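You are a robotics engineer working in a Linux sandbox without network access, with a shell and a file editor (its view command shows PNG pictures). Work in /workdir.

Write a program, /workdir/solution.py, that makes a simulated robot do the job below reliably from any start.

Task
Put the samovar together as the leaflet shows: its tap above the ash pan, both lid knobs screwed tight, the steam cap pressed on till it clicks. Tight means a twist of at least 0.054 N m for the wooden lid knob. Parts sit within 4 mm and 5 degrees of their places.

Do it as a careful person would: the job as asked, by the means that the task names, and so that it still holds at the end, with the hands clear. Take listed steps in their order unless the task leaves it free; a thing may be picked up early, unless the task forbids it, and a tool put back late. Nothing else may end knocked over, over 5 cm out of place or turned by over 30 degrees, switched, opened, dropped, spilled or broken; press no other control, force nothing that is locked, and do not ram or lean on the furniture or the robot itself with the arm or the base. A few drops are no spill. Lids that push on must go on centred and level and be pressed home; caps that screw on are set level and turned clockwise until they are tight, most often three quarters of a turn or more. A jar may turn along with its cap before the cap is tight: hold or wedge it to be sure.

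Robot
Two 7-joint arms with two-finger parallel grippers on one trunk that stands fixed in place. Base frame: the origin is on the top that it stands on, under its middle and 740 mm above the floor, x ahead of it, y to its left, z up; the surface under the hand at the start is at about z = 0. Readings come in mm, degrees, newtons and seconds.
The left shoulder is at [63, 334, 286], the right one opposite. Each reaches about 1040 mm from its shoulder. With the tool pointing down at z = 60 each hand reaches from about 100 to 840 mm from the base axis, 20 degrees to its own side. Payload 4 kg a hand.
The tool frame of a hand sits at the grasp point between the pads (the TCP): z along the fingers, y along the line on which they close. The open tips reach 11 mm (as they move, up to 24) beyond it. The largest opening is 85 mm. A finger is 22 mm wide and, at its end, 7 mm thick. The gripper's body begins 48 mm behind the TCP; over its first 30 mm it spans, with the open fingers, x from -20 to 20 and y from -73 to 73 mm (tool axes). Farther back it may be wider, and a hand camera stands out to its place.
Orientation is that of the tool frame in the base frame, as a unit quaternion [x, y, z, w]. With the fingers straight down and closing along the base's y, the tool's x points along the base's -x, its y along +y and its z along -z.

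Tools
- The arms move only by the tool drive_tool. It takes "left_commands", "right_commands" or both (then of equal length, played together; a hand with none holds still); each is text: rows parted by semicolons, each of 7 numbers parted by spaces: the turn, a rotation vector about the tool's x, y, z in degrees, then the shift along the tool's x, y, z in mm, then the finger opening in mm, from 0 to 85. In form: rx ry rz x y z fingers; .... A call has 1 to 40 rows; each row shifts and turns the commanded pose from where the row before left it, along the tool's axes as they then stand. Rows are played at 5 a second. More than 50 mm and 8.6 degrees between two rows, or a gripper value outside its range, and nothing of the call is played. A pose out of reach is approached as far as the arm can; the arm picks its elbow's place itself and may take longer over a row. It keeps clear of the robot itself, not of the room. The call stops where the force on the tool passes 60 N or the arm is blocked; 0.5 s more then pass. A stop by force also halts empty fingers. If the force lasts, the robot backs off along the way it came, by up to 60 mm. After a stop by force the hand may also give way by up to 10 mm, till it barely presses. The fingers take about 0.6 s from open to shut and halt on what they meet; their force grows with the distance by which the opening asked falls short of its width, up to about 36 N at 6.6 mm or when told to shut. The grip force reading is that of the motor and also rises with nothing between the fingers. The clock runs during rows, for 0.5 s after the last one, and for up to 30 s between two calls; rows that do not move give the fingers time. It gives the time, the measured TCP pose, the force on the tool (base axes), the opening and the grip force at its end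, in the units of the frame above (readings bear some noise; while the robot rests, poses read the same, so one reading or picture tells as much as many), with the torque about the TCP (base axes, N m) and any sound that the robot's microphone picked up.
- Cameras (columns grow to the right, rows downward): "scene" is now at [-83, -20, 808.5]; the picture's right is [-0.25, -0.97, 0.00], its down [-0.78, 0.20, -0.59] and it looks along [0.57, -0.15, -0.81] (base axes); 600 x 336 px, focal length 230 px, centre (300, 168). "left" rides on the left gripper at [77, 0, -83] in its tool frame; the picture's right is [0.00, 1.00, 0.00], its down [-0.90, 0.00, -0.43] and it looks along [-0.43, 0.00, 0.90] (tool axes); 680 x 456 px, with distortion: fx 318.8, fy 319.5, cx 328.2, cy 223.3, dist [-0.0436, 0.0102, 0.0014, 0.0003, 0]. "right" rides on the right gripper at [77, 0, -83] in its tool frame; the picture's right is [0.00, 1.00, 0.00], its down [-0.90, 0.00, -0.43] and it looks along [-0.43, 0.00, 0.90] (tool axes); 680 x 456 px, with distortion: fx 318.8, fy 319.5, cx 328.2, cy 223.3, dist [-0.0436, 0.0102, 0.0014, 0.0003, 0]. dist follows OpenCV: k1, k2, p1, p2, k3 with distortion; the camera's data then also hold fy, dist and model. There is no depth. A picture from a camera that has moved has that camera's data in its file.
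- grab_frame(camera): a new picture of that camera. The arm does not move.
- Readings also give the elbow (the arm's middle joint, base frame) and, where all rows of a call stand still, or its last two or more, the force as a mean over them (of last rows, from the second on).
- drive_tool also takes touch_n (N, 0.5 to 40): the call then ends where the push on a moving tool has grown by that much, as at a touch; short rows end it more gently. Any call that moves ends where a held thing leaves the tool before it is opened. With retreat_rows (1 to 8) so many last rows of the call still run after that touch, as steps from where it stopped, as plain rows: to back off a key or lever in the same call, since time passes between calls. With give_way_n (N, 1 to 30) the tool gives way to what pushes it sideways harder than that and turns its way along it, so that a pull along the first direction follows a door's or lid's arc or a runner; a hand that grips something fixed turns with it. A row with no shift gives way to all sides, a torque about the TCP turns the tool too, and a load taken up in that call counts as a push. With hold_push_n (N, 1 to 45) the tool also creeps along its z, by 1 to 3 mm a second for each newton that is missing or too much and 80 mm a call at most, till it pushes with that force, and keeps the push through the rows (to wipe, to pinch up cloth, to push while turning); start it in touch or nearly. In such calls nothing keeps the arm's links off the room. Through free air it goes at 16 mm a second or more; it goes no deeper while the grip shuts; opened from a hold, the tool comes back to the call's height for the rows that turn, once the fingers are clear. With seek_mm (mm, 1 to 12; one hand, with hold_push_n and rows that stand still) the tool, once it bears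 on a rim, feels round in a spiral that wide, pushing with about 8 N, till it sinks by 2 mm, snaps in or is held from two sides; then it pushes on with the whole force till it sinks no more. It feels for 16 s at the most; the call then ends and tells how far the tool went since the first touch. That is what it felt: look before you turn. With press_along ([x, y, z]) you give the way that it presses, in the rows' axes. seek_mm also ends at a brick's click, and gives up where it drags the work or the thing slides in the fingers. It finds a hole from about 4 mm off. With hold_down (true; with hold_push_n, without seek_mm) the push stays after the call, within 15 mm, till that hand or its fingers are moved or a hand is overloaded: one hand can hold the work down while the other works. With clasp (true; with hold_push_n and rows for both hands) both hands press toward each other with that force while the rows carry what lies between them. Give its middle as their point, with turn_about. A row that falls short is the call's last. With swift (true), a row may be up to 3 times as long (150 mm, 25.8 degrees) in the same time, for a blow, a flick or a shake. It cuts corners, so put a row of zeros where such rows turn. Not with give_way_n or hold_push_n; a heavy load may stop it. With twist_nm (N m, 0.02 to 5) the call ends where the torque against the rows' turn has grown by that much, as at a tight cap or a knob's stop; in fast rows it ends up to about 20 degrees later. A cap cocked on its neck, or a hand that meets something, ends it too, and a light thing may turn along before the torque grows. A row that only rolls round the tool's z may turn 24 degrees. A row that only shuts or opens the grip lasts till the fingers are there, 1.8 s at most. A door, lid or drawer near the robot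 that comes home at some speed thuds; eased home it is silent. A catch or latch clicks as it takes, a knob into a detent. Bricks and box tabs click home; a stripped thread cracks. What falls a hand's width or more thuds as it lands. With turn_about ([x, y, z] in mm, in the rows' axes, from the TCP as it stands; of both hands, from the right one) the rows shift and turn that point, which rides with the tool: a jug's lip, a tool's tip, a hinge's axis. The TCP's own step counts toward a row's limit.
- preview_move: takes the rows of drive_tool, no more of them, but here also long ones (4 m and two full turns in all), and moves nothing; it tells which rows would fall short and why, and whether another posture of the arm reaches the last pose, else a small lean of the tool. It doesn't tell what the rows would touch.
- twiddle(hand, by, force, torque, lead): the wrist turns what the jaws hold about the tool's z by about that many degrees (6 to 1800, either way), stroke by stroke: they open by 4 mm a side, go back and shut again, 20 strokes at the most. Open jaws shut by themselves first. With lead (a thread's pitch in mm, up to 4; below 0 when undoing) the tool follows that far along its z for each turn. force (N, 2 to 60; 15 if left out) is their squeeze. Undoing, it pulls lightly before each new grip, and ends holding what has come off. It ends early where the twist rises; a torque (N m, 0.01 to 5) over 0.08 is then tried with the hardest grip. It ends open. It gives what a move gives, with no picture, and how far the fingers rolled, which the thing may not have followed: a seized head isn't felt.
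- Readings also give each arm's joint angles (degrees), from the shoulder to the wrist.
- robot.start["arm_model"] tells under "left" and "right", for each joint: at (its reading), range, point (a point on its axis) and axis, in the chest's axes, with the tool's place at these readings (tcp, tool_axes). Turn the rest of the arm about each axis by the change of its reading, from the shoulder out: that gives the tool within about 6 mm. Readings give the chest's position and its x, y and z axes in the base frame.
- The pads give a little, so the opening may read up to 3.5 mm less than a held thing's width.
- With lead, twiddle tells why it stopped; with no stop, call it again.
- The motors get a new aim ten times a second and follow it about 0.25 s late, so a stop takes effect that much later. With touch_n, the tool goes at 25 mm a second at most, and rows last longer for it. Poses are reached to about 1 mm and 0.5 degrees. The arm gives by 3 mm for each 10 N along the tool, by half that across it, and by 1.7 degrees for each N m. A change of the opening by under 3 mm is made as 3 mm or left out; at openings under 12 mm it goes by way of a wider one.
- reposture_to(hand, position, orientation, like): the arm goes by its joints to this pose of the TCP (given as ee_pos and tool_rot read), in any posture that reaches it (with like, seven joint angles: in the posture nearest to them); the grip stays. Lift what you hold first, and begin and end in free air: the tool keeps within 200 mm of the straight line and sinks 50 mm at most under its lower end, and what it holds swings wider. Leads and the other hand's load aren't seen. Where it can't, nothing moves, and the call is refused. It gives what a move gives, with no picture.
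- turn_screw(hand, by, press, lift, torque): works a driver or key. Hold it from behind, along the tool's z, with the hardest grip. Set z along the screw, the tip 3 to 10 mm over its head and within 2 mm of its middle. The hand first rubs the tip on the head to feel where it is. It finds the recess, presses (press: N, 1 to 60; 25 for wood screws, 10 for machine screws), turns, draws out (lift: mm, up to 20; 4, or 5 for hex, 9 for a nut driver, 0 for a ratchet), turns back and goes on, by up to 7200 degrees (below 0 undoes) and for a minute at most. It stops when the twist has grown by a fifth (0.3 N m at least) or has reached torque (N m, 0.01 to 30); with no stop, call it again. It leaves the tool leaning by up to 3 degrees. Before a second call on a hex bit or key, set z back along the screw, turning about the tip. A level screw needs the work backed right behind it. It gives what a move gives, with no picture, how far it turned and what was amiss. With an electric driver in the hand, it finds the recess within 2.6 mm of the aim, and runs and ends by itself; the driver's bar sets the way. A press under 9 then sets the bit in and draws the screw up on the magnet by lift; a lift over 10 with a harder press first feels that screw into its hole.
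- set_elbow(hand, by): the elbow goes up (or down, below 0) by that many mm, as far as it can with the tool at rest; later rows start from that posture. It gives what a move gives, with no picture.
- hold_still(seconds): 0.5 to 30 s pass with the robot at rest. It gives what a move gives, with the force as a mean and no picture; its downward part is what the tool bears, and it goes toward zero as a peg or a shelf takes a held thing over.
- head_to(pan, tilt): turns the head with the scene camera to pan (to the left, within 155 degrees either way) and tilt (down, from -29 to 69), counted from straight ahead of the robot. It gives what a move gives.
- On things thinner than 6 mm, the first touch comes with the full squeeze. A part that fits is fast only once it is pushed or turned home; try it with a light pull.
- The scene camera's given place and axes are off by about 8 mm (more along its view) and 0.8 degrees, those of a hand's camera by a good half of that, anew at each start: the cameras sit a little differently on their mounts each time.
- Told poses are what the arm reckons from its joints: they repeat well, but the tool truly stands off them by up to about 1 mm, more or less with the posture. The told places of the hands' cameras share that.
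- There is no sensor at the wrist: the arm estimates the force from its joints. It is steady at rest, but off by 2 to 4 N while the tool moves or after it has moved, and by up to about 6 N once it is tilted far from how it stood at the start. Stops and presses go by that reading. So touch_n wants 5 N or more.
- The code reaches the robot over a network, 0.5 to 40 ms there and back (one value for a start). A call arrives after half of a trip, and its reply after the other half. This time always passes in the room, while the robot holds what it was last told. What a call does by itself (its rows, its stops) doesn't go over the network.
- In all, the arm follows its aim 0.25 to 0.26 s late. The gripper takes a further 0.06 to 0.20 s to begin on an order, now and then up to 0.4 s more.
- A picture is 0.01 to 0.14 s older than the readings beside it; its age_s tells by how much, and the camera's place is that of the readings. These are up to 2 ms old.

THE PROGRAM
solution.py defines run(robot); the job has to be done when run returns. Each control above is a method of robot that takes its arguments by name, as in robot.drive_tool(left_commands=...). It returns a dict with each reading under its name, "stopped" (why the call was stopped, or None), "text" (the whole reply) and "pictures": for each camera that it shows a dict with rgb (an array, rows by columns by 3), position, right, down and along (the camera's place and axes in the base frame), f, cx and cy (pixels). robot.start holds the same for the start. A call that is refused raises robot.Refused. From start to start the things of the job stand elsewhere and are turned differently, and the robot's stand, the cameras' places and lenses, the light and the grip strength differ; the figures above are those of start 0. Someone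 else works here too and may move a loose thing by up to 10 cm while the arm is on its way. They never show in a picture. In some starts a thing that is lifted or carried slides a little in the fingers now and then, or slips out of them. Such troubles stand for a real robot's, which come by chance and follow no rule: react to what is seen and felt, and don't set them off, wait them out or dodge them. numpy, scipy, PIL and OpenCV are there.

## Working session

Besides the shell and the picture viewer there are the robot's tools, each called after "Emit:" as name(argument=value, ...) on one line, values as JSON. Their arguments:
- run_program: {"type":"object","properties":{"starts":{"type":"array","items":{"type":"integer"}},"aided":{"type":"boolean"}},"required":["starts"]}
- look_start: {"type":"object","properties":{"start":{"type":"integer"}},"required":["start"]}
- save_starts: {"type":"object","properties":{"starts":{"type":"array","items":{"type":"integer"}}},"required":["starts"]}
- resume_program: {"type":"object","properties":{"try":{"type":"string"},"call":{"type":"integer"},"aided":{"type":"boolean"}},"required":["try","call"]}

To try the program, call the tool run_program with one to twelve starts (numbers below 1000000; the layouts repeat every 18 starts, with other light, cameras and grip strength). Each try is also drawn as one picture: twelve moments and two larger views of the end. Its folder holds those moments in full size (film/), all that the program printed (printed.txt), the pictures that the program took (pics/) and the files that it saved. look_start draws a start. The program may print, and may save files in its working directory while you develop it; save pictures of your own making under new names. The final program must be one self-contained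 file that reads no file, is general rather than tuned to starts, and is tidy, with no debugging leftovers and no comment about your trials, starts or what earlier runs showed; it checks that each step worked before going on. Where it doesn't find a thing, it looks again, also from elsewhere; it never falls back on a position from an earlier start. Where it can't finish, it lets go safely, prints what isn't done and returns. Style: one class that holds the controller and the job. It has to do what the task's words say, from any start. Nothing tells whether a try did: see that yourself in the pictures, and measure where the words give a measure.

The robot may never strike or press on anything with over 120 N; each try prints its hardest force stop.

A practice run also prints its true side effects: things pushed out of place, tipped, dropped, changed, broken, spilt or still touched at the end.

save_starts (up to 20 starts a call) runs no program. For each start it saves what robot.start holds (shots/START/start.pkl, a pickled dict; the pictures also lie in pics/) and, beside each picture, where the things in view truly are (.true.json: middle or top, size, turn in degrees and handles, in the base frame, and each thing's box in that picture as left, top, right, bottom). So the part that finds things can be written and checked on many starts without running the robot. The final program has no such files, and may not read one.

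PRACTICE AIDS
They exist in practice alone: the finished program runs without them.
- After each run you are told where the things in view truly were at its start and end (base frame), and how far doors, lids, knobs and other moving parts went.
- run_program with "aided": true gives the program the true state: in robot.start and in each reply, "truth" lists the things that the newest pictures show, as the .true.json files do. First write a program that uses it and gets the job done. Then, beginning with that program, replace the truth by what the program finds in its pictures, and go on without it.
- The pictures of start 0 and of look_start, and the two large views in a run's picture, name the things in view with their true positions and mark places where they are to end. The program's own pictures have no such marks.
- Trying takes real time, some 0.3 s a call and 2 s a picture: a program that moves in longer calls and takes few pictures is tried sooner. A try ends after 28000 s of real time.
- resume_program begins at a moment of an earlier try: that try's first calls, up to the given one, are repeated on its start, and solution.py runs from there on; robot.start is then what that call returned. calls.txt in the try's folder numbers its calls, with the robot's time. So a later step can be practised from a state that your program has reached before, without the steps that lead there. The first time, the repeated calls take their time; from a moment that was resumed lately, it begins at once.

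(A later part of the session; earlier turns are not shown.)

View /workdir/pics/a.png

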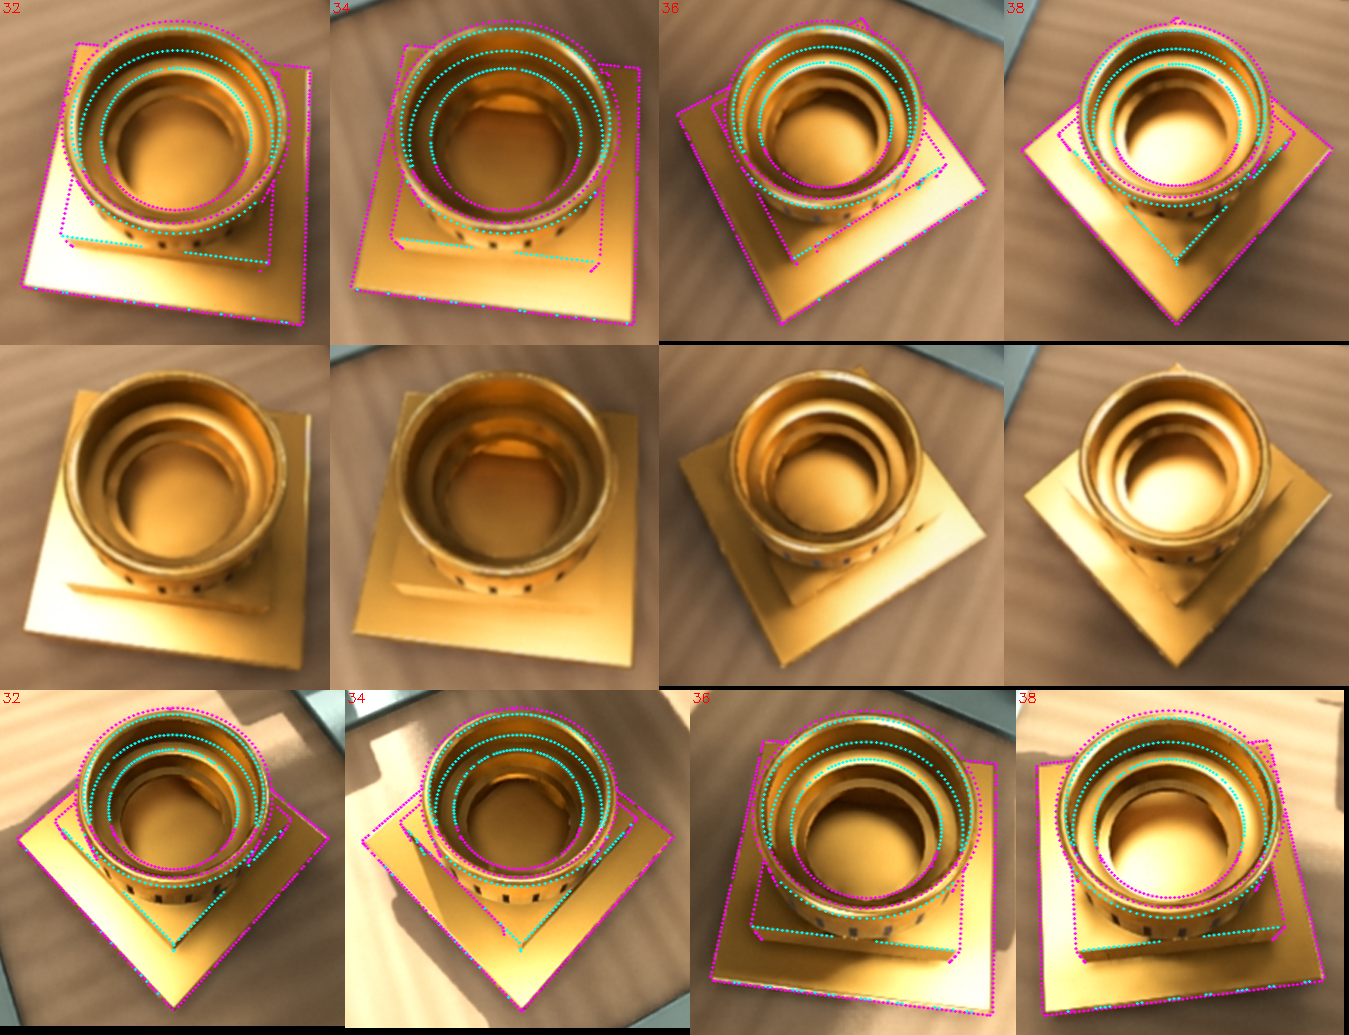

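```bash
cd /workdir && ls && wc -l src/*.py dev.py
```

```text
ba.py
base_dev.py
build.py
dat.py
dev.py
el.py
fake.py
kin0.py
l2.sh
leaf.py
lg.py
ln.sh
models_dev.py
models_init.py
mont.py
mounts.pkl
off.py
ov.py
pics
pos.pkl
refine.py
runs
shots
solution.py
src
start0
t1.py
t2.py
t3.py
t4.py
tmp1.py
x1.py
x2.py
x3.py
x4.py
x5.py
xa.py
  204 src/a_geom.py
  124 src/b_models.py
  175 src/c_vision.py
   83 src/c_wsearch.py
   80 src/d_arm.py
   38 src/e_steps.py
  323 src/f_job.py
   76 dev.py
 1103 total
```

```bash
cd /workdir && cat src/a_geom.py src/b_models.py
```

```text
"""Assemble the samovar: find each part by its 3-D edge model, carry it, seat it, check it."""
from functools import lru_cache, reduce
from itertools import product
from types import SimpleNamespace as Record

import cv2
import numpy as np
from scipy.ndimage import binary_erosion
from scipy.spatial import cKDTree
from scipy.spatial.transform import Rotation

UP = np.array([0.0, 0.0, 1.0])


# ---------------------------------------------------------------- poses (4 x 4, mm and degrees)

def unit(v):
    return v / np.maximum(np.linalg.norm(v, axis=-1, keepdims=True), 1e-9)


def wrap(angle, period=360):
    return (angle + period / 2) % period - period / 2


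def frame(at=(0, 0, 0), turn=(0, 0, 0)):
    """The pose at a point, turned by a rotation vector."""
    pose = np.eye(4)
    pose[:3, :3] = Rotation.from_rotvec(np.radians(turn)).as_matrix()
    pose[:3, 3] = at
    return pose


def upright(at, yaw):
    return frame(at, (0, 0, yaw))


def inverse(pose):
    return np.linalg.inv(pose)


def carry(pose, points):
    return np.asarray(points, float) @ pose[:3, :3].T + pose[:3, 3]


def turn_of(pose):
    return Rotation.from_matrix(pose[:3, :3]).as_rotvec(degrees=True)


def yaw_of(pose):
    return np.degrees(np.arctan2(pose[1, 0] - pose[0, 1], pose[0, 0] + pose[1, 1]))


def tilt_of(pose):
    return np.degrees(np.arccos(np.clip(pose[2, 2], -1, 1)))


def moved(pose, shift=(0, 0, 0), turn=(0, 0, 0)):
    """The pose shifted along, and turned in place about, the axes of the outer frame."""
    out = frame(turn=turn) @ pose
    out[:3, 3] = pose[:3, 3] + shift
    return out


def raised(pose, height):
    return moved(pose, UP * height)


def aimed(at, axis):
    """A pose at a point whose z runs along the axis."""
    axis = unit(np.asarray(axis, float))
    hinge = np.cross(UP, axis)
    angle = np.degrees(np.arctan2(np.linalg.norm(hinge), axis[2]))
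    return frame(at, unit(hinge + [1e-7, 0, 0]) * angle)


# ---------------------------------------------------------------- shapes
# A shape lists samples of its edges (point, tangent, the normals of the two faces that meet there,
# and how plainly the edge shows when it is no outline) and can tell which points lie inside it.

def spaced(a, b, step=2.0):
    count = max(1, int(round(np.linalg.norm(b - a) / step)))
    return a + (b - a) * ((np.arange(count) + 0.5) / count)[:, None]


def edge_rows(points, tangent, first, second, crease):
    rows = np.empty((len(points), 13))
    rows[:, 0:3], rows[:, 3:6], rows[:, 6:9], rows[:, 9:12], rows[:, 12] = points, tangent, first, second, crease
    return rows


def area_test(outline):
    """A test for points lying within a plane outline."""
    low = outline.min(0) - 1
    size = ((outline.max(0) + 1 - low) * 4).astype(int)
    mask = np.zeros(size[::-1] + 1, np.uint8)
    cv2.fillPoly(mask, [np.round((outline - low) * 4).astype(np.int32)], 1)
    return lambda u, v: mask[np.clip(np.round((v - low[1]) * 4), 0, size[1]).astype(int),
                             np.clip(np.round((u - low[0]) * 4), 0, size[0]).astype(int)] > 0


def placed(rows, inside, pose):
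    rows = rows.copy()
    rows[:, :12] = (rows[:, :12].reshape(-1, 3) @ pose[:3, :3].T).reshape(-1, 12)
    rows[:, :3] += pose[:3, 3]
    back = inverse(pose)
    return Record(rows=rows, inside=lambda points: inside(carry(back, points)))


def lathe(profile, at=(0, 0, 0), axis=UP, crease=0.3):
    """A turned shape; the profile is a closed line of (radius, height), up the outside and down the inside."""
    profile = np.array(profile, float)
    following = np.roll(profile, -1, axis=0)
    ways = unit(following - profile)
    count = 8 * int(np.clip(profile[:, 0].max() / 3, 3, 16))
    angles = np.arange(count) * 2 * np.pi / count

    def around(radial, height, offset=0.0):
        return np.c_[radial * np.cos(angles + offset), radial * np.sin(angles + offset), np.full(count, height)]

    rows, half = [], np.pi / count
    for start, end, way, before in zip(profile, following, ways, np.roll(ways, 1, axis=0)):
        normal, earlier = (way[1], -way[0]), (before[1], -before[0])
        if start[0] > 0:
            rows.append(edge_rows(around(*start), around(1, 0, np.pi / 2), around(*earlier), around(*normal),
                                  crease * (way @ before < 0.8)))
        if abs(way[1]) > 0.2 and start[0] + end[0] > 0:
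            rows += [edge_rows(around(*point), around(*way), around(*normal, -half), around(*normal, half), 0)
                     for point in spaced(start, end)]
    within = area_test(profile)
    return placed(np.vstack(rows), lambda p: within(np.hypot(p[:, 0], p[:, 1]), p[:, 2]), aimed(at, axis))


def prism(outline, low, high, pose=np.eye(4), crease=0.3):
    """An anticlockwise outline in x and y, drawn out from one height to another."""
    outline = np.array(outline, float)
    corners = np.c_[outline, np.zeros(len(outline))]
    following = np.roll(corners, -1, axis=0)
    normals = np.cross(unit(following - corners), UP)
    rows = []
    for start, end, normal, earlier in zip(corners, following, normals, np.roll(normals, 1, axis=0)):
        rows.append(edge_rows(spaced(start + UP * low, start + UP * high), UP, earlier, normal, crease))
        for height, face in ((low, -UP), (high, UP)):
            rows.append(edge_rows(spaced(start, end) + UP * height, unit(end - start), normal, face, crease))
    within = area_test(outline)
    return placed(np.vstack(rows), lambda p: within(p[:, 0], p[:, 1]) & (p[:, 2] >= low) & (p[:, 2] <= high), pose)


def block(xs, ys, zs, crease=0.3):
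    (left, right), (front, back) = sorted(xs), sorted(ys)
    return prism([(left, front), (right, front), (right, back), (left, back)], *zs, crease=crease)


def rod(*knots):
    """A bent round bar through knots of (x, y, z, radius)."""
    knots, pieces = np.array(knots, float), []
    for a, b in zip(knots, knots[1:]):
        length = np.linalg.norm(b[:3] - a[:3])
        piece = lathe([(0, 0), (a[3], 0), (b[3], length), (0, length)], a[:3], b[:3] - a[:3], crease=0)
        piece.rows = piece.rows[np.abs(piece.rows[:, 3:6] @ unit(b[:3] - a[:3])) > 0.5]
        pieces.append(piece)
    return pieces


def thinned(points, spacing):
    cells = (points // spacing).astype(int) @ [1, 1000, 1000000]
    return points[np.unique(cells, return_index=True)[1]]


def solid(shapes):
    """Shapes joined into one body, with a grid of the millimetre cubes that it fills and points on its skin."""
    rows = np.vstack([shape.rows for shape in shapes])
    owner = np.repeat(np.arange(len(shapes)), [len(shape.rows) for shape in shapes])
    beside = 0.7 * (rows[:, 6:9] - rows[:, 9:12])
    seam = np.any([(owner != number) & (shape.inside(rows[:, :3] + beside) | shape.inside(rows[:, :3] - beside))
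                   for number, shape in enumerate(shapes)], axis=0)
    low = np.floor(rows[:, :3].min(0)) - 2
    filled = np.zeros((rows[:, :3].max(0) - low + 4).astype(int), bool)
    for shape in shapes:
        a = np.maximum((shape.rows[:, :3].min(0) - low - 1).astype(int), 1)
        b = np.minimum((shape.rows[:, :3].max(0) - low + 2).astype(int), np.array(filled.shape) - 1)
        for level in range(a[2], b[2]):
            cells = np.mgrid[a[0]:b[0], a[1]:b[1], level:level + 1].reshape(3, -1).T
            filled[a[0]:b[0], a[1]:b[1], level] |= shape.inside(cells + low + 0.5).reshape((b - a)[:2])
    skin = np.argwhere(filled & ~binary_erosion(filled)) + low + 0.5
    return Record(rows=rows, seam=seam, low=low, filled=filled, skin=thinned(skin, 3), rough=thinned(skin, 12))


def blocked(body, pose, points, eye):
    """Which of the points the body hides from the eye."""
    back = inverse(pose)
    start = carry(back, points) - body.low
    way = unit(carry(back, eye) - body.low - start) + 1e-9
    size = np.array(body.filled.shape)
    a, b = -start / way, (size - start) / way
    enter = np.maximum(np.minimum(a, b).max(1), 0)
    leave = np.minimum(np.maximum(a, b).min(1), np.linalg.norm(points - eye, axis=1) - 25)
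    hidden = leave > enter
    if hidden.any():
        steps = np.arange(0, (leave - enter)[hidden].max(), 1.0)
        along = np.minimum(enter[hidden, None] + steps, leave[hidden, None]).astype(np.float32)
        cells = [np.clip(start[hidden, i, None] + along * way[hidden, i, None], 0, size[i] - 1).astype(np.int16)
                 for i in range(3)]
        hidden[hidden] = body.filled[tuple(cells)].any(1)
    return hidden


# ---------------------------------------------------------------- the kit
# Each part stands on z = 0 of its own frame; in the finished samovar all frames are turned alike,
# with the tap and the ash pan's front towards -y and the teapot's spout towards -x.

def foot_shapes():
    ball = [(0, 0), (5, 0), (9, 5), (9, 10), (6, 14), (0, 14)]
    return [block((-61.5, 61.5), (-61.5, 61.5), (14, 20)), block((-42, 42), (-42, 42), (44, 48)),
            block((-30.5, 30.5), (30, 42), (20, 44), crease=0),
            lathe([(30, 48), (42, 48), (42, 84), (38.5, 84), (38.5, 66), (30, 66)]),
            *[block((side * 30.5, side * 42), (-42, 42), (20, 44)) for side in (-1, 1)],
            *[lathe(ball, (x, y, 0), crease=0) for x in (-51, 51) for y in (-51, 51)]]


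def pan_shapes():
    handle = [(0, 0), (4, 0), (4, 6.5), (7.9, 10.4), (7.9, 18.3), (4, 21.4), (0, 21.4)]
    return [block((-29.2, 29.2), (-22.7, 46), (0, 22), crease=0.1), block((-34.6, 34.6), (-25.4, -22.7), (0, 25.4)),
            lathe(handle, (0, -25.4, 13), (0, -1, 0), crease=0)]


def boiler_shapes():
    shapes = [lathe([(43, 0), (46, 0), (46, 16), (54, 25), (61.5, 40), (64.4, 60), (65, 80), (64, 100), (60.5, 125),
                     (57.5, 125), (61, 100), (62, 70), (58, 42), (46.5, 17), (24.5, 17), (24.5, 29.5), (22, 29.5),
                     (22, 12), (43, 12)]),
              lathe([(0, 24.5), (9.8, 24.5), (9.8, 50), (6.8, 50), (6.8, 28), (0, 28)], (0, -95, 0)),
              *rod((0, -57, 38.4, 4.9), (0, -86, 38.4, 4.9)),
              *rod((0, -104, 36.7, 4), (0, -113.5, 34.8, 4), (0, -116.5, 29.5, 4), (0, -116.5, 12, 3.1))]
    for side in (-1, 1):
        grip = [(0, -15), (5, -15), (6, -9), (6, 9), (5, 15), (0, 15)]
        shapes.append(lathe(grip, (side * 88.7, 0, 105.3), (0, 1, 0), crease=0))
        for y in (-20.4, 20.4):
            shapes += rod((side * 60, y, 99, 2.1), (side * 84, y, 105.3, 2.1), (side * 88.7, 0.8 * y, 105.3, 2.1))
    return shapes


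def plug_shapes():
    key = [(4.8, 28), (13.9, 38), (10, 47.7), (0, 54), (-10, 47.7), (-13.9, 38), (-4.8, 28)]
    return [lathe([(0, 0), (5.9, 0), (5.9, 21.3), (8.4, 21.3), (8.4, 24), (4.1, 24), (4.1, 28), (0, 28)]),
            prism(key, -2.6, 2.6, frame(turn=(90, 0, 0)))]


def lid_shapes():
    return [lathe([(54, 0), (56.5, 0), (56.5, 6), (61.3, 6), (61.3, 9.1), (57, 12.5), (24.8, 12.5), (24.8, 18.6),
                   (21.7, 18.6), (21.7, 9), (54, 9)]),
            lathe([(0, 12), (4.7, 12), (4.7, 19), (0, 19)], (0, 44, 0)),
            *[lathe([(0, 12), (2.6, 12), (2.6, 21), (0, 21)], (x, 0, 0)) for x in (-47, 47)]]


def teapot_shapes():
    return [lathe([(0, 0), (32, 0), (32, 7), (38, 15), (42.5, 25), (44.3, 35), (43.2, 45), (38, 55), (27, 62.5),
                   (26.5, 65.6), (23.8, 65.6), (23.8, 61), (39, 45), (39, 22), (27, 5), (0, 5)], crease=0.15),
            *rod((36, 0, 52, 4), (61, 0, 54.4, 4), (69, 0, 47.2, 4), (68.7, 0, 32.5, 4), (62.8, 0, 25.3, 4),
                 (40, 0, 21.2, 4)),
            *rod((-41, 0, 26, 7.5), (-56.5, 0, 29.9, 6), (-60.4, 0, 40, 5.2), (-63.5, 0, 51.2, 4.4),
                 (-72.8, 0, 60.2, 3.8))]


def leaflet_shapes():
    side_on = frame(turn=np.ones(3) * 120 / np.sqrt(3))
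    return [prism([(-96, 0), (96, 0), (62, 265), (54, 265)], -210, 210, side_on)]


def turned(*profile, crease=0.3):
    return lambda: [lathe(profile, crease=crease)]


SHAPES = {
    'foot': foot_shapes, 'ash pan': pan_shapes, 'boiler': boiler_shapes, 'tap plug': plug_shapes, 'lid': lid_shapes,
    'teapot': teapot_shapes, 'leaflet': leaflet_shapes,
    'grate': turned((0, 0), (36.3, 0), (36.3, 5), (3.8, 5), (3.8, 11.2), (7, 14.4), (7, 26), (6, 27), (0, 27)),
    'flue pipe': turned((18.4, 0), (20.9, 0), (20.9, 13), (26, 13), (26, 17), (20.9, 17), (20.9, 149.8),
                        (18.4, 149.8)),
    'steam cap': turned((0, 0), (7.9, 0), (7.9, 13.2), (3.3, 17.3), (0, 17.3), crease=0),
    'knob': turned((0, 0), (7.2, 0), (10.4, 10), (10.4, 21.5), (6.8, 25.6), (0, 25.6), crease=0),
    'crown': turned((22, 0), (24.6, 0), (24.6, 14.4), (38.3, 31), (38.3, 40.7), (35.7, 40.7), (35.7, 33.7),
                    (27, 33.7), (18.5, 14), (22, 14)),
    'strainer': turned((0, 0), (18.5, 0), (21, 3.7), (22.8, 31.7), (26.9, 31.7), (26.9, 40.6), (20.8, 40.6),
                       (18, 3), (0, 3)),
    'teapot lid': turned((0, 0), (18.5, 0), (18.5, 6.3), (26, 6.3), (26, 7.6), (18.8, 12.4), (4.5, 16.5), (4.5, 18.5),
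                         (6.7, 21), (6.7, 26.8), (3.8, 29.5), (0, 29.5), crease=0),
}


def finger_reach(opening):
    """How far the finger tips stand beyond the TCP."""
    return 24 - 57.2 + np.sqrt(57.2 ** 2 - (opening / 2 - 6) ** 2)


def hand_shapes(opening):
    """The gripper with its camera, in the tool frame."""
    side_on = frame(turn=np.ones(3) * 120 / np.sqrt(3))
    tip, pad = finger_reach(opening), opening / 2
    knuckle = (62 + 0.07 * opening, -68 - 0.28 * opening)

    def link(a, b, half_width):
        a, b = np.array(a), np.array(b)
        along = 7 * unit(b - a)
        across = along[::-1] * [-1, 1]
        corners = [a - along - across, b + along - across, b + along + across, a - along + across]
        return prism(corners, -half_width, half_width, side_on)

    shapes = [prism([(-43, -80), (43, -80), (22, -48), (-22, -48)], -20, 20, side_on),
              lathe([(0, -160), (43, -160), (43, -90), (25, -80), (0, -80)]),
              block((-56, -35), (-22, 22), (-128, -80)), block((40, 84), (-15, 15), (-128, -104)),
              prism([(-45, -30), (45, -30), (45, -3), (-45, -3)], -18, 18,
                    frame((77, 0, -83), (0, -25.5, 0)) @ side_on)]
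    for side in (-1, 1):
        shapes += [block((-11, 11), (side * pad, side * (pad + 7)), (tip - 38, tip)),
                   block((-8.5, 8.5), (side * (pad + 7), side * (pad + 13.5)), (tip - 45, tip - 6)),
                   link((side * (pad + 9), tip - 46), (side * (pad + 26), tip - 52), 13.5),
                   link((side * 13, -84), (side * (pad + 9), tip - 47), 19),
                   link((side * (pad + 26), tip - 52), (side * knuckle[0], knuckle[1]), 13.5)]
    return shapes


@lru_cache(maxsize=None)
def body_of(kind):
    return solid(SHAPES[kind]())


@lru_cache(maxsize=None)
def hand_body(opening):
    return solid(hand_shapes(opening))
```

```bash
cd /workdir && cat src/c_vision.py src/c_wsearch.py
```

```text
# ---------------------------------------------------------------- pictures

MOUNT_LEEWAY = np.array([4, 4, 5, 0.6, 0.6, 0.6])


def make_view(picture, mount=np.eye(4)):
    """A picture with its lens, its camera's pose and its colour gradients."""
    told = np.eye(4)
    u, _, vt = np.linalg.svd(np.array([picture['right'], picture['down'], picture['along']]).T)
    told[:3, :3], told[:3, 3] = u @ vt, picture['position']
    rgb = np.ascontiguousarray(picture['rgb'])
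    lab = cv2.cvtColor(cv2.GaussianBlur(rgb.astype(np.float32) / 255, (0, 0), 0.8), cv2.COLOR_RGB2Lab)
    lab *= np.float32([1.0, 1.5, 1.5])
    return Record(rgb=rgb, lab=lab, told=told, pose=told @ mount, dist=np.array(picture.get('dist', np.zeros(5)), float),
                  focal=np.array([picture['f'], picture.get('fy', picture['f'])]),
                  centre=np.array([picture['cx'], picture['cy']]), size=np.array(rgb.shape[1::-1]),
                  du=cv2.Sobel(lab, -1, 1, 0, scale=1 / 8), dv=cv2.Sobel(lab, -1, 0, 1, scale=1 / 8), screens=[])


def project(view, points):
    local = (points - view.pose[:3, 3]) @ view.pose[:3, :3]
    depth = np.maximum(local[..., 2], 1e-3)
    x, y = np.clip(local[..., 0] / depth, -2, 2), np.clip(local[..., 1] / depth, -2, 2)
    k1, k2, p1, p2, _ = view.dist
    r2 = x * x + y * y
    grow = 1 + r2 * (k1 + k2 * r2)
    bent = [x * grow + 2 * p1 * x * y + p2 * (r2 + 2 * x * x), y * grow + 2 * p2 * x * y + p1 * (r2 + 2 * y * y)]
    return np.stack(bent, -1) * view.focal + view.centre


def in_picture(view, pixels, margin=4):
    return ((pixels > margin) & (pixels < view.size - 1 - margin)).all(-1)


def sample(image, pixels):
    grid = pixels.astype(np.float32).reshape(len(pixels), -1, 2)
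    values = cv2.remap(image, grid, None, cv2.INTER_LINEAR, borderMode=cv2.BORDER_REPLICATE)
    return values.reshape(pixels.shape[:-1] + image.shape[2:])


def shown_edges(view, body, pose, others=()):
    """Indices and weights of the body's edge samples that the view shows, about 3 pixels apart."""
    rows, eye = body.rows, view.pose[:3, 3]
    sight = carry(inverse(pose), eye) - rows[:, :3]
    first, second = (sight * rows[:, 6:9]).sum(1) > 0, (sight * rows[:, 9:12]).sum(1) > 0
    weight = np.where(first != second, 1.0, rows[:, 12] * first) * ~body.seam
    index = np.flatnonzero(weight)
    pixels = project(view, carry(pose, rows[index, :3]))
    index = index[in_picture(view, pixels)]
    clear = carry(pose, rows[index, :3] + 1.3 * unit(rows[index, 6:9] + rows[index, 9:12]))
    for other, place in [*view.screens, (body, pose), *others]:
        if len(index):
            keep = ~blocked(other, place, clear, eye)
            index, clear = index[keep], clear[keep]
    index = index[np.argsort(-weight[index], kind='stable')]
    cells = (project(view, carry(pose, rows[index, :3])) // 2.5).astype(int) @ [1, 1000]
    index = index[np.unique(cells, return_index=True)[1]]
    return index, weight[index]


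def edge_pixels(view, rows, pose):
    """Edge samples as points in the room, as pixels, and as normals in the picture."""
    points = carry(pose, rows[:, :3])
    pixels = project(view, points)
    tangent = unit(project(view, points + 0.1 * rows[:, 3:6] @ pose[:3, :3].T) - pixels)
    return points, pixels, tangent[:, ::-1] * [1, -1]


def edge_strength(view, pixels, normals):
    """How strongly the picture changes across, rather than along, the given edges."""
    du, dv = sample(view.du, pixels), sample(view.dv, pixels)
    nu, nv = normals[..., :1], normals[..., 1:]
    across, along = np.linalg.norm(du * nu + dv * nv, axis=-1), np.linalg.norm(du * nv - dv * nu, axis=-1)
    return np.maximum(across - along, 0)


def match_edges(view, pixels, normals, scale):
    """For each edge sample, the offset along its normal to the likeliest edge in the picture, and its worth."""
    offsets = np.arange(-np.ceil(2.5 * scale + 1), np.ceil(2.5 * scale + 1) + 0.1, 0.5)
    strength = edge_strength(view, pixels[:, None] + offsets[:, None] * normals[:, None], normals[:, None])
    left, middle, right = strength[:, :-2], strength[:, 1:-1], strength[:, 2:]
    worth = middle ** 2 / (middle ** 2 + 9) * ((middle >= left) & (middle > right))
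    best = (worth * middle ** 0.3 * np.exp(-0.5 * (offsets[1:-1] / (1.3 * scale)) ** 2)).argmax(1)
    at = np.arange(len(best)), best
    fine = 0.25 * (left[at] - right[at]) / np.minimum(left[at] - 2 * middle[at] + right[at], -1e-6)
    return offsets[1:-1][best] + np.clip(fine, -0.25, 0.25), worth[at]


def sweep_edges(view, pixels, normals, weight, reach):
    """Like match_edges, but for the one shift of all samples together that puts most of them on edges."""
    line = np.linspace(-reach, reach, 25)
    shifts, stride = np.stack(np.meshgrid(line, line), -1).reshape(-1, 2), len(pixels) // 120 + 1
    strength = edge_strength(view, pixels[::stride] + shifts[:, None], normals[::stride])
    scores = strength / (strength + 5) @ weight[::stride] / weight[::stride].sum()
    return normals @ shifts[scores.argmax()], np.full(len(pixels), scores.max() - np.median(scores))


def pixel_slopes(view, points, normals):
    """How far each point's pixel moves along its normal for a millimetre along each base axis."""
    pixels = project(view, points)
    return np.stack([((project(view, points + step) - pixels) * normals).sum(1) for step in np.eye(3) * 0.1], 1) * 10


def track(body, pose, leeway, pivot=None):
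    """A body whose pose may be fitted; the leeway is in mm and degrees along and about the pivot's axes."""
    return Record(body=body, first=pose, pose=pose, leeway=np.maximum(leeway, 1e-3), change=np.zeros(6),
                  pivot=frame(pose[:3, 3]) if pivot is None else pivot, score=0.0, seen=0.0)


def fit(tracks, views, others=(), scales=(4, 3, 2, 1.5, 1, 1, 0.8), mount=None):
    """Move the tracks, and the camera's mount if one is given, until their edges lie on those in the views."""
    count = 6 * len(tracks) + 6
    stiffness = np.concatenate([t.leeway for t in tracks] + [MOUNT_LEEWAY if mount else np.full(6, 1e-3)]) ** -2.0
    shown = {}
    for turn, scale in enumerate(scales):
        change = np.concatenate([t.change for t in tracks] + [mount.change if mount else np.zeros(6)])
        normal, pull = np.diag(stiffness), -stiffness * change
        for number, thing in enumerate(tracks):
            slots = np.r_[6 * number:6 * number + 6, count - 6:count]
            around = [*others, *[(t.body, t.pose) for t in tracks if t is not thing]]
            found = thing.seen = 0.0
            for place, view in enumerate(views):
                if turn % 3 == 0:
                    shown[number, place] = shown_edges(view, thing.body, thing.pose, around)
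                index, weight = shown[number, place]
                if len(index) < 8:
                    continue
                points, pixels, normals = edge_pixels(view, thing.body.rows[index], thing.pose)
                if scale > 3:
                    offsets, worth = sweep_edges(view, pixels, normals, weight, scale)
                else:
                    offsets, worth = match_edges(view, pixels, normals, scale)
                slopes = pixel_slopes(view, points, normals)
                rates = np.c_[rates_about(thing.pivot, points, slopes), -rates_about(view.pose, points, slopes)]
                found += (weight * worth * np.exp(-0.5 * (offsets / 1.2) ** 2)).sum()
                thing.seen += weight.sum()
                doubt = 1 + (offsets / scale) ** 2 if scale <= 3 else 1 + 4 * np.mean(offsets ** 2) / scale ** 2
                weight = weight * worth / (doubt ** 2 * min(scale, 1.5) ** 2 * (2 + weight.sum() / 100))
                normal[np.ix_(slots, slots)] += rates.T @ (rates * weight[:, None])
                pull[slots] += rates.T @ (weight * offsets)
            thing.score = found / max(thing.seen, 8)
        change = (change + np.linalg.solve(normal, pull)).reshape(-1, 6)
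        for thing, own in zip(tracks, change):
            thing.change = own
            thing.pose = thing.pivot @ frame(own[:3], own[3:]) @ inverse(thing.pivot) @ thing.first
        if mount:
            mount.change = change[-1]
            for view in views:
                view.pose = view.told @ frame(mount.change[:3], mount.change[3:])
    return tracks[0]


def rates_about(pivot, points, slopes):
    """How far the pixels move for a shift along, and a turn about, each of the pivot's axes."""
    turning = np.radians(np.cross(points - pivot[:3, 3], slopes))
    return np.c_[slopes @ pivot[:3, :3], turning @ pivot[:3, :3]]


def best_shift(views, body, pose, reach, others=(), step=1.5):
    """The level shift of the pose, within the reach, that puts most of the body's edges on edges in the views."""
    line = np.arange(-reach, reach + 0.1, step)
    shifts = np.stack(np.meshgrid(line, line, [0.0]), -1).reshape(-1, 3)
    total, seen = np.zeros(len(shifts)), 0.0
    for view in views:
        index, weight = shown_edges(view, body, pose, others)
        if len(index) >= 8:
            stride = len(index) // 150 + 1
            points, _, normals = edge_pixels(view, body.rows[index[::stride]], pose)
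            strength = edge_strength(view, project(view, points + shifts[:, None]), normals)
            total += strength ** 2 / (strength ** 2 + 9) @ weight[::stride] * stride
            seen += weight.sum()
    best = total.argmax()
    return moved(pose, shifts[best] * (seen > 0)), total[best] / max(seen, 8)


# ---------------------------------------------------------------- searching the table

TABLE = np.array([[-120.0, -760.0], [880.0, 720.0]])
BOARD = 8.0
ROUND = {'grate', 'flue pipe', 'steam cap', 'knob', 'crown', 'strainer', 'teapot lid'}


@lru_cache(maxsize=None)
def outline_of(kind):
    """Samples of the level edges that a part shows from above, as rows of point and tangent."""
    body = body_of(kind)
    above = make_view(dict(rgb=np.zeros((400, 400, 3), np.uint8), right=(1, 0, 0), down=(0, -1, 0), along=(0, 0, -1),
                           position=(0, -300 * (kind == 'leaflet'), 1500), f=700, cx=200, cy=200))
    index, weight = shown_edges(above, body, np.eye(4))
    rows = body.rows[np.sort(index[weight == 1])]
    rows = rows[np.abs(rows[:, 5]) < 0.5, :6]
    return rows[np.unique(np.linspace(0, len(rows) - 1, 60).astype(int))]


def free_pixels(view):
    """A mask of the pixels that the robot's hand leaves free."""
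    mask = np.ones(view.size[::-1], np.float32)
    for body, pose in view.screens:
        points = carry(pose, body.skin)
        for pixel in project(view, points[carry(inverse(view.pose), points)[:, 2] > 25]):
            cv2.circle(mask, (int(pixel[0]), int(pixel[1])), 11, 0, -1)
    return mask


def level_edges(view, free, corner, size, height, cell):
    """The view as a map of a level plane: how well each cell shows an edge in each of 8 directions, and which show."""
    grid = np.stack(np.meshgrid(*[corner[i] + 2.0 * np.arange(size[i] * cell // 2) + 1 - cell / 2 for i in (0, 1)],
                                [height]), -1)[:, :, 0].astype(np.float32)
    pixels = project(view, grid)
    shown = sample(free, pixels) * in_picture(view, pixels)
    lab = sample(view.lab, pixels)
    dx, dy = cv2.Sobel(lab, -1, 1, 0, scale=1 / 8), cv2.Sobel(lab, -1, 0, 1, scale=1 / 8)
    xx, xy, yy = (np.einsum('ijk,ijk->ij', a, b) for a, b in ((dx, dx), (dx, dy), (dy, dy)))
    even, odd, shown = (cv2.resize(layer, tuple(size.tolist()), interpolation=cv2.INTER_AREA)
                        for layer in ((yy - xx) * shown / (xx + yy + 30), -2 * xy * shown / (xx + yy + 30), shown))
    return [np.maximum(np.cos(a, dtype='f') * even + np.sin(a, dtype='f') * odd, -0.3)
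            for a in np.arange(8) * np.pi / 4], shown


def outline_maps(views, kinds, area, cell, reach):
    """For each kind, maps of the area with how well its outline matches the views there, and at which yaw."""
    count = ((area[1] - area[0]) // cell).astype(int)
    yaws = {kind: np.arange(0, 1 if kind in ROUND else 360, 3 if kind == 'leaflet' else 12) for kind in kinds}
    totals = {kind: np.zeros((len(yaws[kind]), *count[::-1]), np.float16) for kind in kinds}
    looks = {kind: np.full(count[::-1], 1.0, np.float32) for kind in kinds}
    rim = int(max(np.linalg.norm(outline_of(kind)[:, :2], axis=1).max() for kind in kinds) // cell + 2)
    slack = cv2.getStructuringElement(cv2.MORPH_ELLIPSE, (int(18 // cell) | 1,) * 2)
    for view in views:
        middle = view.pose[:2, 3] + view.pose[:2, 2] * view.pose[2, 3] / 2 - area[0]
        low, high = (np.clip((middle + side * reach) // cell, 0, count).astype(int) for side in (-1, 1))
        (width, depth), window = high - low, np.s_[low[1]:high[1], low[0]:high[0]]
        free, levels = free_pixels(view), {}
        for kind in kinds if min(width, depth) > 0 else ():
            heights = np.round(outline_of(kind)[:, 2] / 5) * 5 + BOARD - 2
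            for height in set(heights) - set(levels):
                levels[height] = level_edges(view, free, area[0] + (low - rim) * cell, high - low + 2 * rim, height, cell)
            looks[kind][window] += levels[np.sort(heights)[len(heights) // 2]][1][rim:-rim, rim:-rim]
            for total, yaw in zip(totals[kind], yaws[kind]):
                turned_rows = carry(upright((0, 0, 0), yaw), outline_of(kind).reshape(-1, 2, 3))
                places = np.round(turned_rows[:, 0, :2] / cell).astype(int) + rim
                ways = np.round(np.arctan2(turned_rows[:, 1, 1], turned_rows[:, 1, 0]) * 8 / np.pi).astype(int) % 8
                match = np.zeros((depth, width), np.float32)
                for (x, y), way, height in zip(places, ways, heights):
                    match += levels[height][0][way][y:y + depth, x:x + width]
                total[window] += cv2.GaussianBlur(cv2.dilate(match, slack), (0, 0), 1.5) / len(heights)
    return {kind: (totals[kind].max(0) / looks[kind], yaws[kind][totals[kind].argmax(0)]) for kind in kinds}


def peaks(score, yaw, area, cell, count):
    """Upright poses at the highest peaks of a map."""
    score, poses = score.copy(), []
    for _ in range(count):
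        row, column = np.unravel_index(score.argmax(), score.shape)
        poses.append((upright((*(area[0] + np.array([column, row]) * cell), BOARD), yaw[row, column]), score[row, column]))
        cv2.circle(score, (int(column), int(row)), int(22 // cell) + 2, -1, -1)
    return poses
```

```bash
cd /workdir && cat src/d_arm.py src/e_steps.py
```

```text
# ---------------------------------------------------------------- the arms

HANDS = ('right', 'left')
SHOULDER = {'left': np.array([60, 330, 285.8]), 'right': np.array([60, -330, 285.8])}
SENSE = {'left': np.array([-1, 1, 1, 1, 1, 1, 1]), 'right': np.array([1, 1, -1, 1, -1, 1, -1])}
LOWEST = np.array([-175, -126, -175, 2, -175, -117, -175])
HIGHEST = np.array([175, 126, 175, 145, 175, 117, 175])
UPPER_ARM, FOREARM, WRIST_TO_TCP = 420.8, 314.4, 309.5
CAMERA = np.array([77.0, 0.0, -83.0])


def pointing_down(at, yaw, lean=0.0, roll=0.0):
    """A tool pose with the fingers down, leant about their closing line and rolled across it."""
    return upright(at, yaw) @ frame(turn=(roll, 0, 0)) @ frame(turn=(0, 180 + lean, 0))


def joint_angles(hand, pose):
    """The angles that reach the pose with the elbow high, and their least distance from a limit."""
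    shoulder, wrist = SHOULDER[hand], carry(pose, -WRIST_TO_TCP * UP)
    span = np.linalg.norm(wrist - shoulder)
    if not 200 < span < UPPER_ARM + FOREARM - 4:
        return None, -1.0
    line = (wrist - shoulder) / span
    along = (UPPER_ARM ** 2 - FOREARM ** 2 + span ** 2) / (2 * span)
    upward, swing = unit(UP - line * line[2]), np.radians(np.arange(-40, 41, 5))[:, None]
    outward = np.cos(swing) * upward + np.sin(swing) * np.cross(line, upward)
    upper = unit(along * line + np.sqrt(UPPER_ARM ** 2 - along ** 2) * outward)
    back = upper[:, :2] @ line[:2] < 0
    first = np.c_[np.arctan2(upper[:, 1], upper[:, 0]) + np.pi * back, np.arccos(upper[:, 2]) * (1 - 2 * back)]
    turn = Rotation.from_euler('ZY', first)
    lower = turn.inv().apply(unit(wrist - shoulder - UPPER_ARM * upper))
    second = np.c_[np.arctan2(lower[:, 1], lower[:, 0]), np.arccos(lower[:, 2])]
    rest = (turn * Rotation.from_euler('ZY', second)).inv().as_matrix() @ (pose[:3, :3] * [-1, -1, 1])
    third = np.c_[np.arctan2(rest[:, 1, 2], rest[:, 0, 2]), np.arccos(np.clip(rest[:, 2, 2], -1, 1)),
                  np.arctan2(rest[:, 2, 1], -rest[:, 2, 0])]
    angles = wrap(np.degrees(np.c_[first, second, third]) * SENSE[hand])
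    margins = np.minimum(angles - LOWEST, HIGHEST - angles).min(1)
    best = np.argmax(np.minimum(margins, 15) - np.degrees(np.abs(swing[:, 0])) / 10)
    return angles[best], margins[best]


def arm_at(hand, angles):
    """The tool's pose at these angles, and points along the middle of the arm's links."""
    angles = np.asarray(angles, float) * SENSE[hand]
    pose, joints = frame(SHOULDER[hand]), [SHOULDER[hand]]
    for turns, length in zip(np.split(angles, [2, 4]), (UPPER_ARM, FOREARM, WRIST_TO_TCP)):
        pose[:3, :3] = pose[:3, :3] @ Rotation.from_euler('ZYZ'[:len(turns)], turns, degrees=True).as_matrix()
        pose[:3, 3] += pose[:3, 2] * length
        joints.append(pose[:3, 3].copy())
    joints[-1] = carry(pose, -170 * UP)
    return pose @ upright((0, 0, 0), 180), np.vstack([spaced(a, b, 40) for a, b in zip(joints, joints[1:])])


def looking_at(point, distance, yaw, lean):
    """The tool pose that shows the point in the open part of the hand camera's picture."""
    pose = pointing_down((0, 0, 0), yaw, lean)
    sight = np.array([-np.sin(np.radians(17.5)), 0, np.cos(np.radians(17.5))])
    return moved(pose, point - carry(pose, CAMERA + distance * sight))


def higher_postures(hand, angles):
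    """The posture and ever higher ones: straight up while that is in reach, then drawn back at the shoulder."""
    postures = [np.array(angles)]
    for _ in range(6):
        higher, margin = joint_angles(hand, raised(arm_at(hand, postures[-1])[0], 60))
        if margin < 3 or np.abs(higher - postures[-1]).max() > 45:
            higher = np.clip(postures[-1] + [0, -7, 0, 0, 0, 7, 0], LOWEST + 2, HIGHEST - 2)
        postures.append(higher)
    return [tuple(posture.tolist()) for posture in postures]


def wrist_first_or_last(start, end):
    """Stops between two postures that leave a long turn of the last joint to a quicker move of its own."""
    change = np.subtract(end, start)
    spare = np.sign(change[6]) * (abs(change[6]) - np.abs(change[:6]).max())
    if spare * np.sign(change[6]) < 30:
        return [[]]
    return [[(*start[:6], start[6] + spare)], [(*end[:6], end[6] - spare)], []]


# ---------------------------------------------------------------- the leaflet's steps

ALL_ROUND = range(0, 360, 30)


def step(name, base, seat, depth, grips, spins=(0,), kind=None, way=-UP):
    """A part's seat on its base, how deep and which way it goes in, its grips, and the turns that leave it alike."""
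    return Record(name=name, kind=kind or name, base=base, seat=frame(seat), depth=depth, grips=grips, spins=spins,
                  way=np.array(way, float))


def pinches(at, width, bite, yaws=ALL_ROUND, leans=(0, -10, 10, -20, 20), roll=0, spare=14, about=(0,)):
    """Grips as tool poses in the part's frame, with the finger tips a bite beyond the point that they pinch."""
    return [Record(pose=upright((0, 0, 0), turn) @ pointing_down(at, yaw, lean, roll if yaw < 180 else -roll)
                   @ frame(UP * (bite - finger_reach(width))), width=width, opening=min(width + spare, 85), lean=lean)
            for turn in about for yaw in yaws for lean in leans]


STEPS = [
    step('ash pan', 'foot', (0, -19.3, 20), 69, way=(0, 1, 0),
         grips=pinches((0, -41, 13), 15.8, 5, [90], (-20, -30)) + pinches((0, -41, 13), 15.8, 5, [270], (20, 30))),
    step('grate', 'foot', (0, 0, 62.5), 21.5, pinches((0, 0, 20), 14, 9), ALL_ROUND),
    step('boiler', 'foot', (0, 0, 72.3), 12,
         pinches((0, 60.6, 115), 3, 12, (0, 180), (0, -10, 10), roll=8, spare=22, about=(0, 45, 135, 180, 225, 315))),
    step('tap plug', 'boiler', (0, -95, 28.7), 21.3, pinches((0, 0, 38), 27.8, 7, (90, 270)), (0, 180)),
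    step('flue pipe', 'boiler', (0, 0, 19.7), 13, pinches((0, 0, 138), 41.8, 13), ALL_ROUND),
    step('lid', 'boiler', (0, 0, 118), 43, pinches((0, 0, 16), 49.6, 2.5, range(45, 360, 90), (0,), spare=12)),
    step('steam cap', 'lid', (0, 44, 12.5), 7, pinches((0, 0, 9), 15.8, 5), ALL_ROUND),
    step('left knob', 'lid', (-47, 0, 12.5), 9, pinches((0, 0, 16), 20.8, 8, leans=(0,)), ALL_ROUND, 'knob'),
    step('right knob', 'lid', (47, 0, 12.5), 9, pinches((0, 0, 16), 20.8, 8, leans=(0,)), ALL_ROUND, 'knob'),
    step('crown', 'flue pipe', (0, 0, 135.8), 14, pinches((0, 0, 36), 76.6, 9), ALL_ROUND),
    step('teapot', 'crown', (0, 0, 33.7), 7,
         pinches((55.5, 0, 35), 8, 14, (0, 180), (0, -10, 10))),
    step('strainer', 'teapot', (0, 0, 33.9), 31.7, pinches((0, 0, 37), 53.8, 4), ALL_ROUND),
    step('teapot lid', 'strainer', (0, 0, 34.3), 6.3, pinches((0, 0, 24), 13.4, 5.5), ALL_ROUND),
]
```

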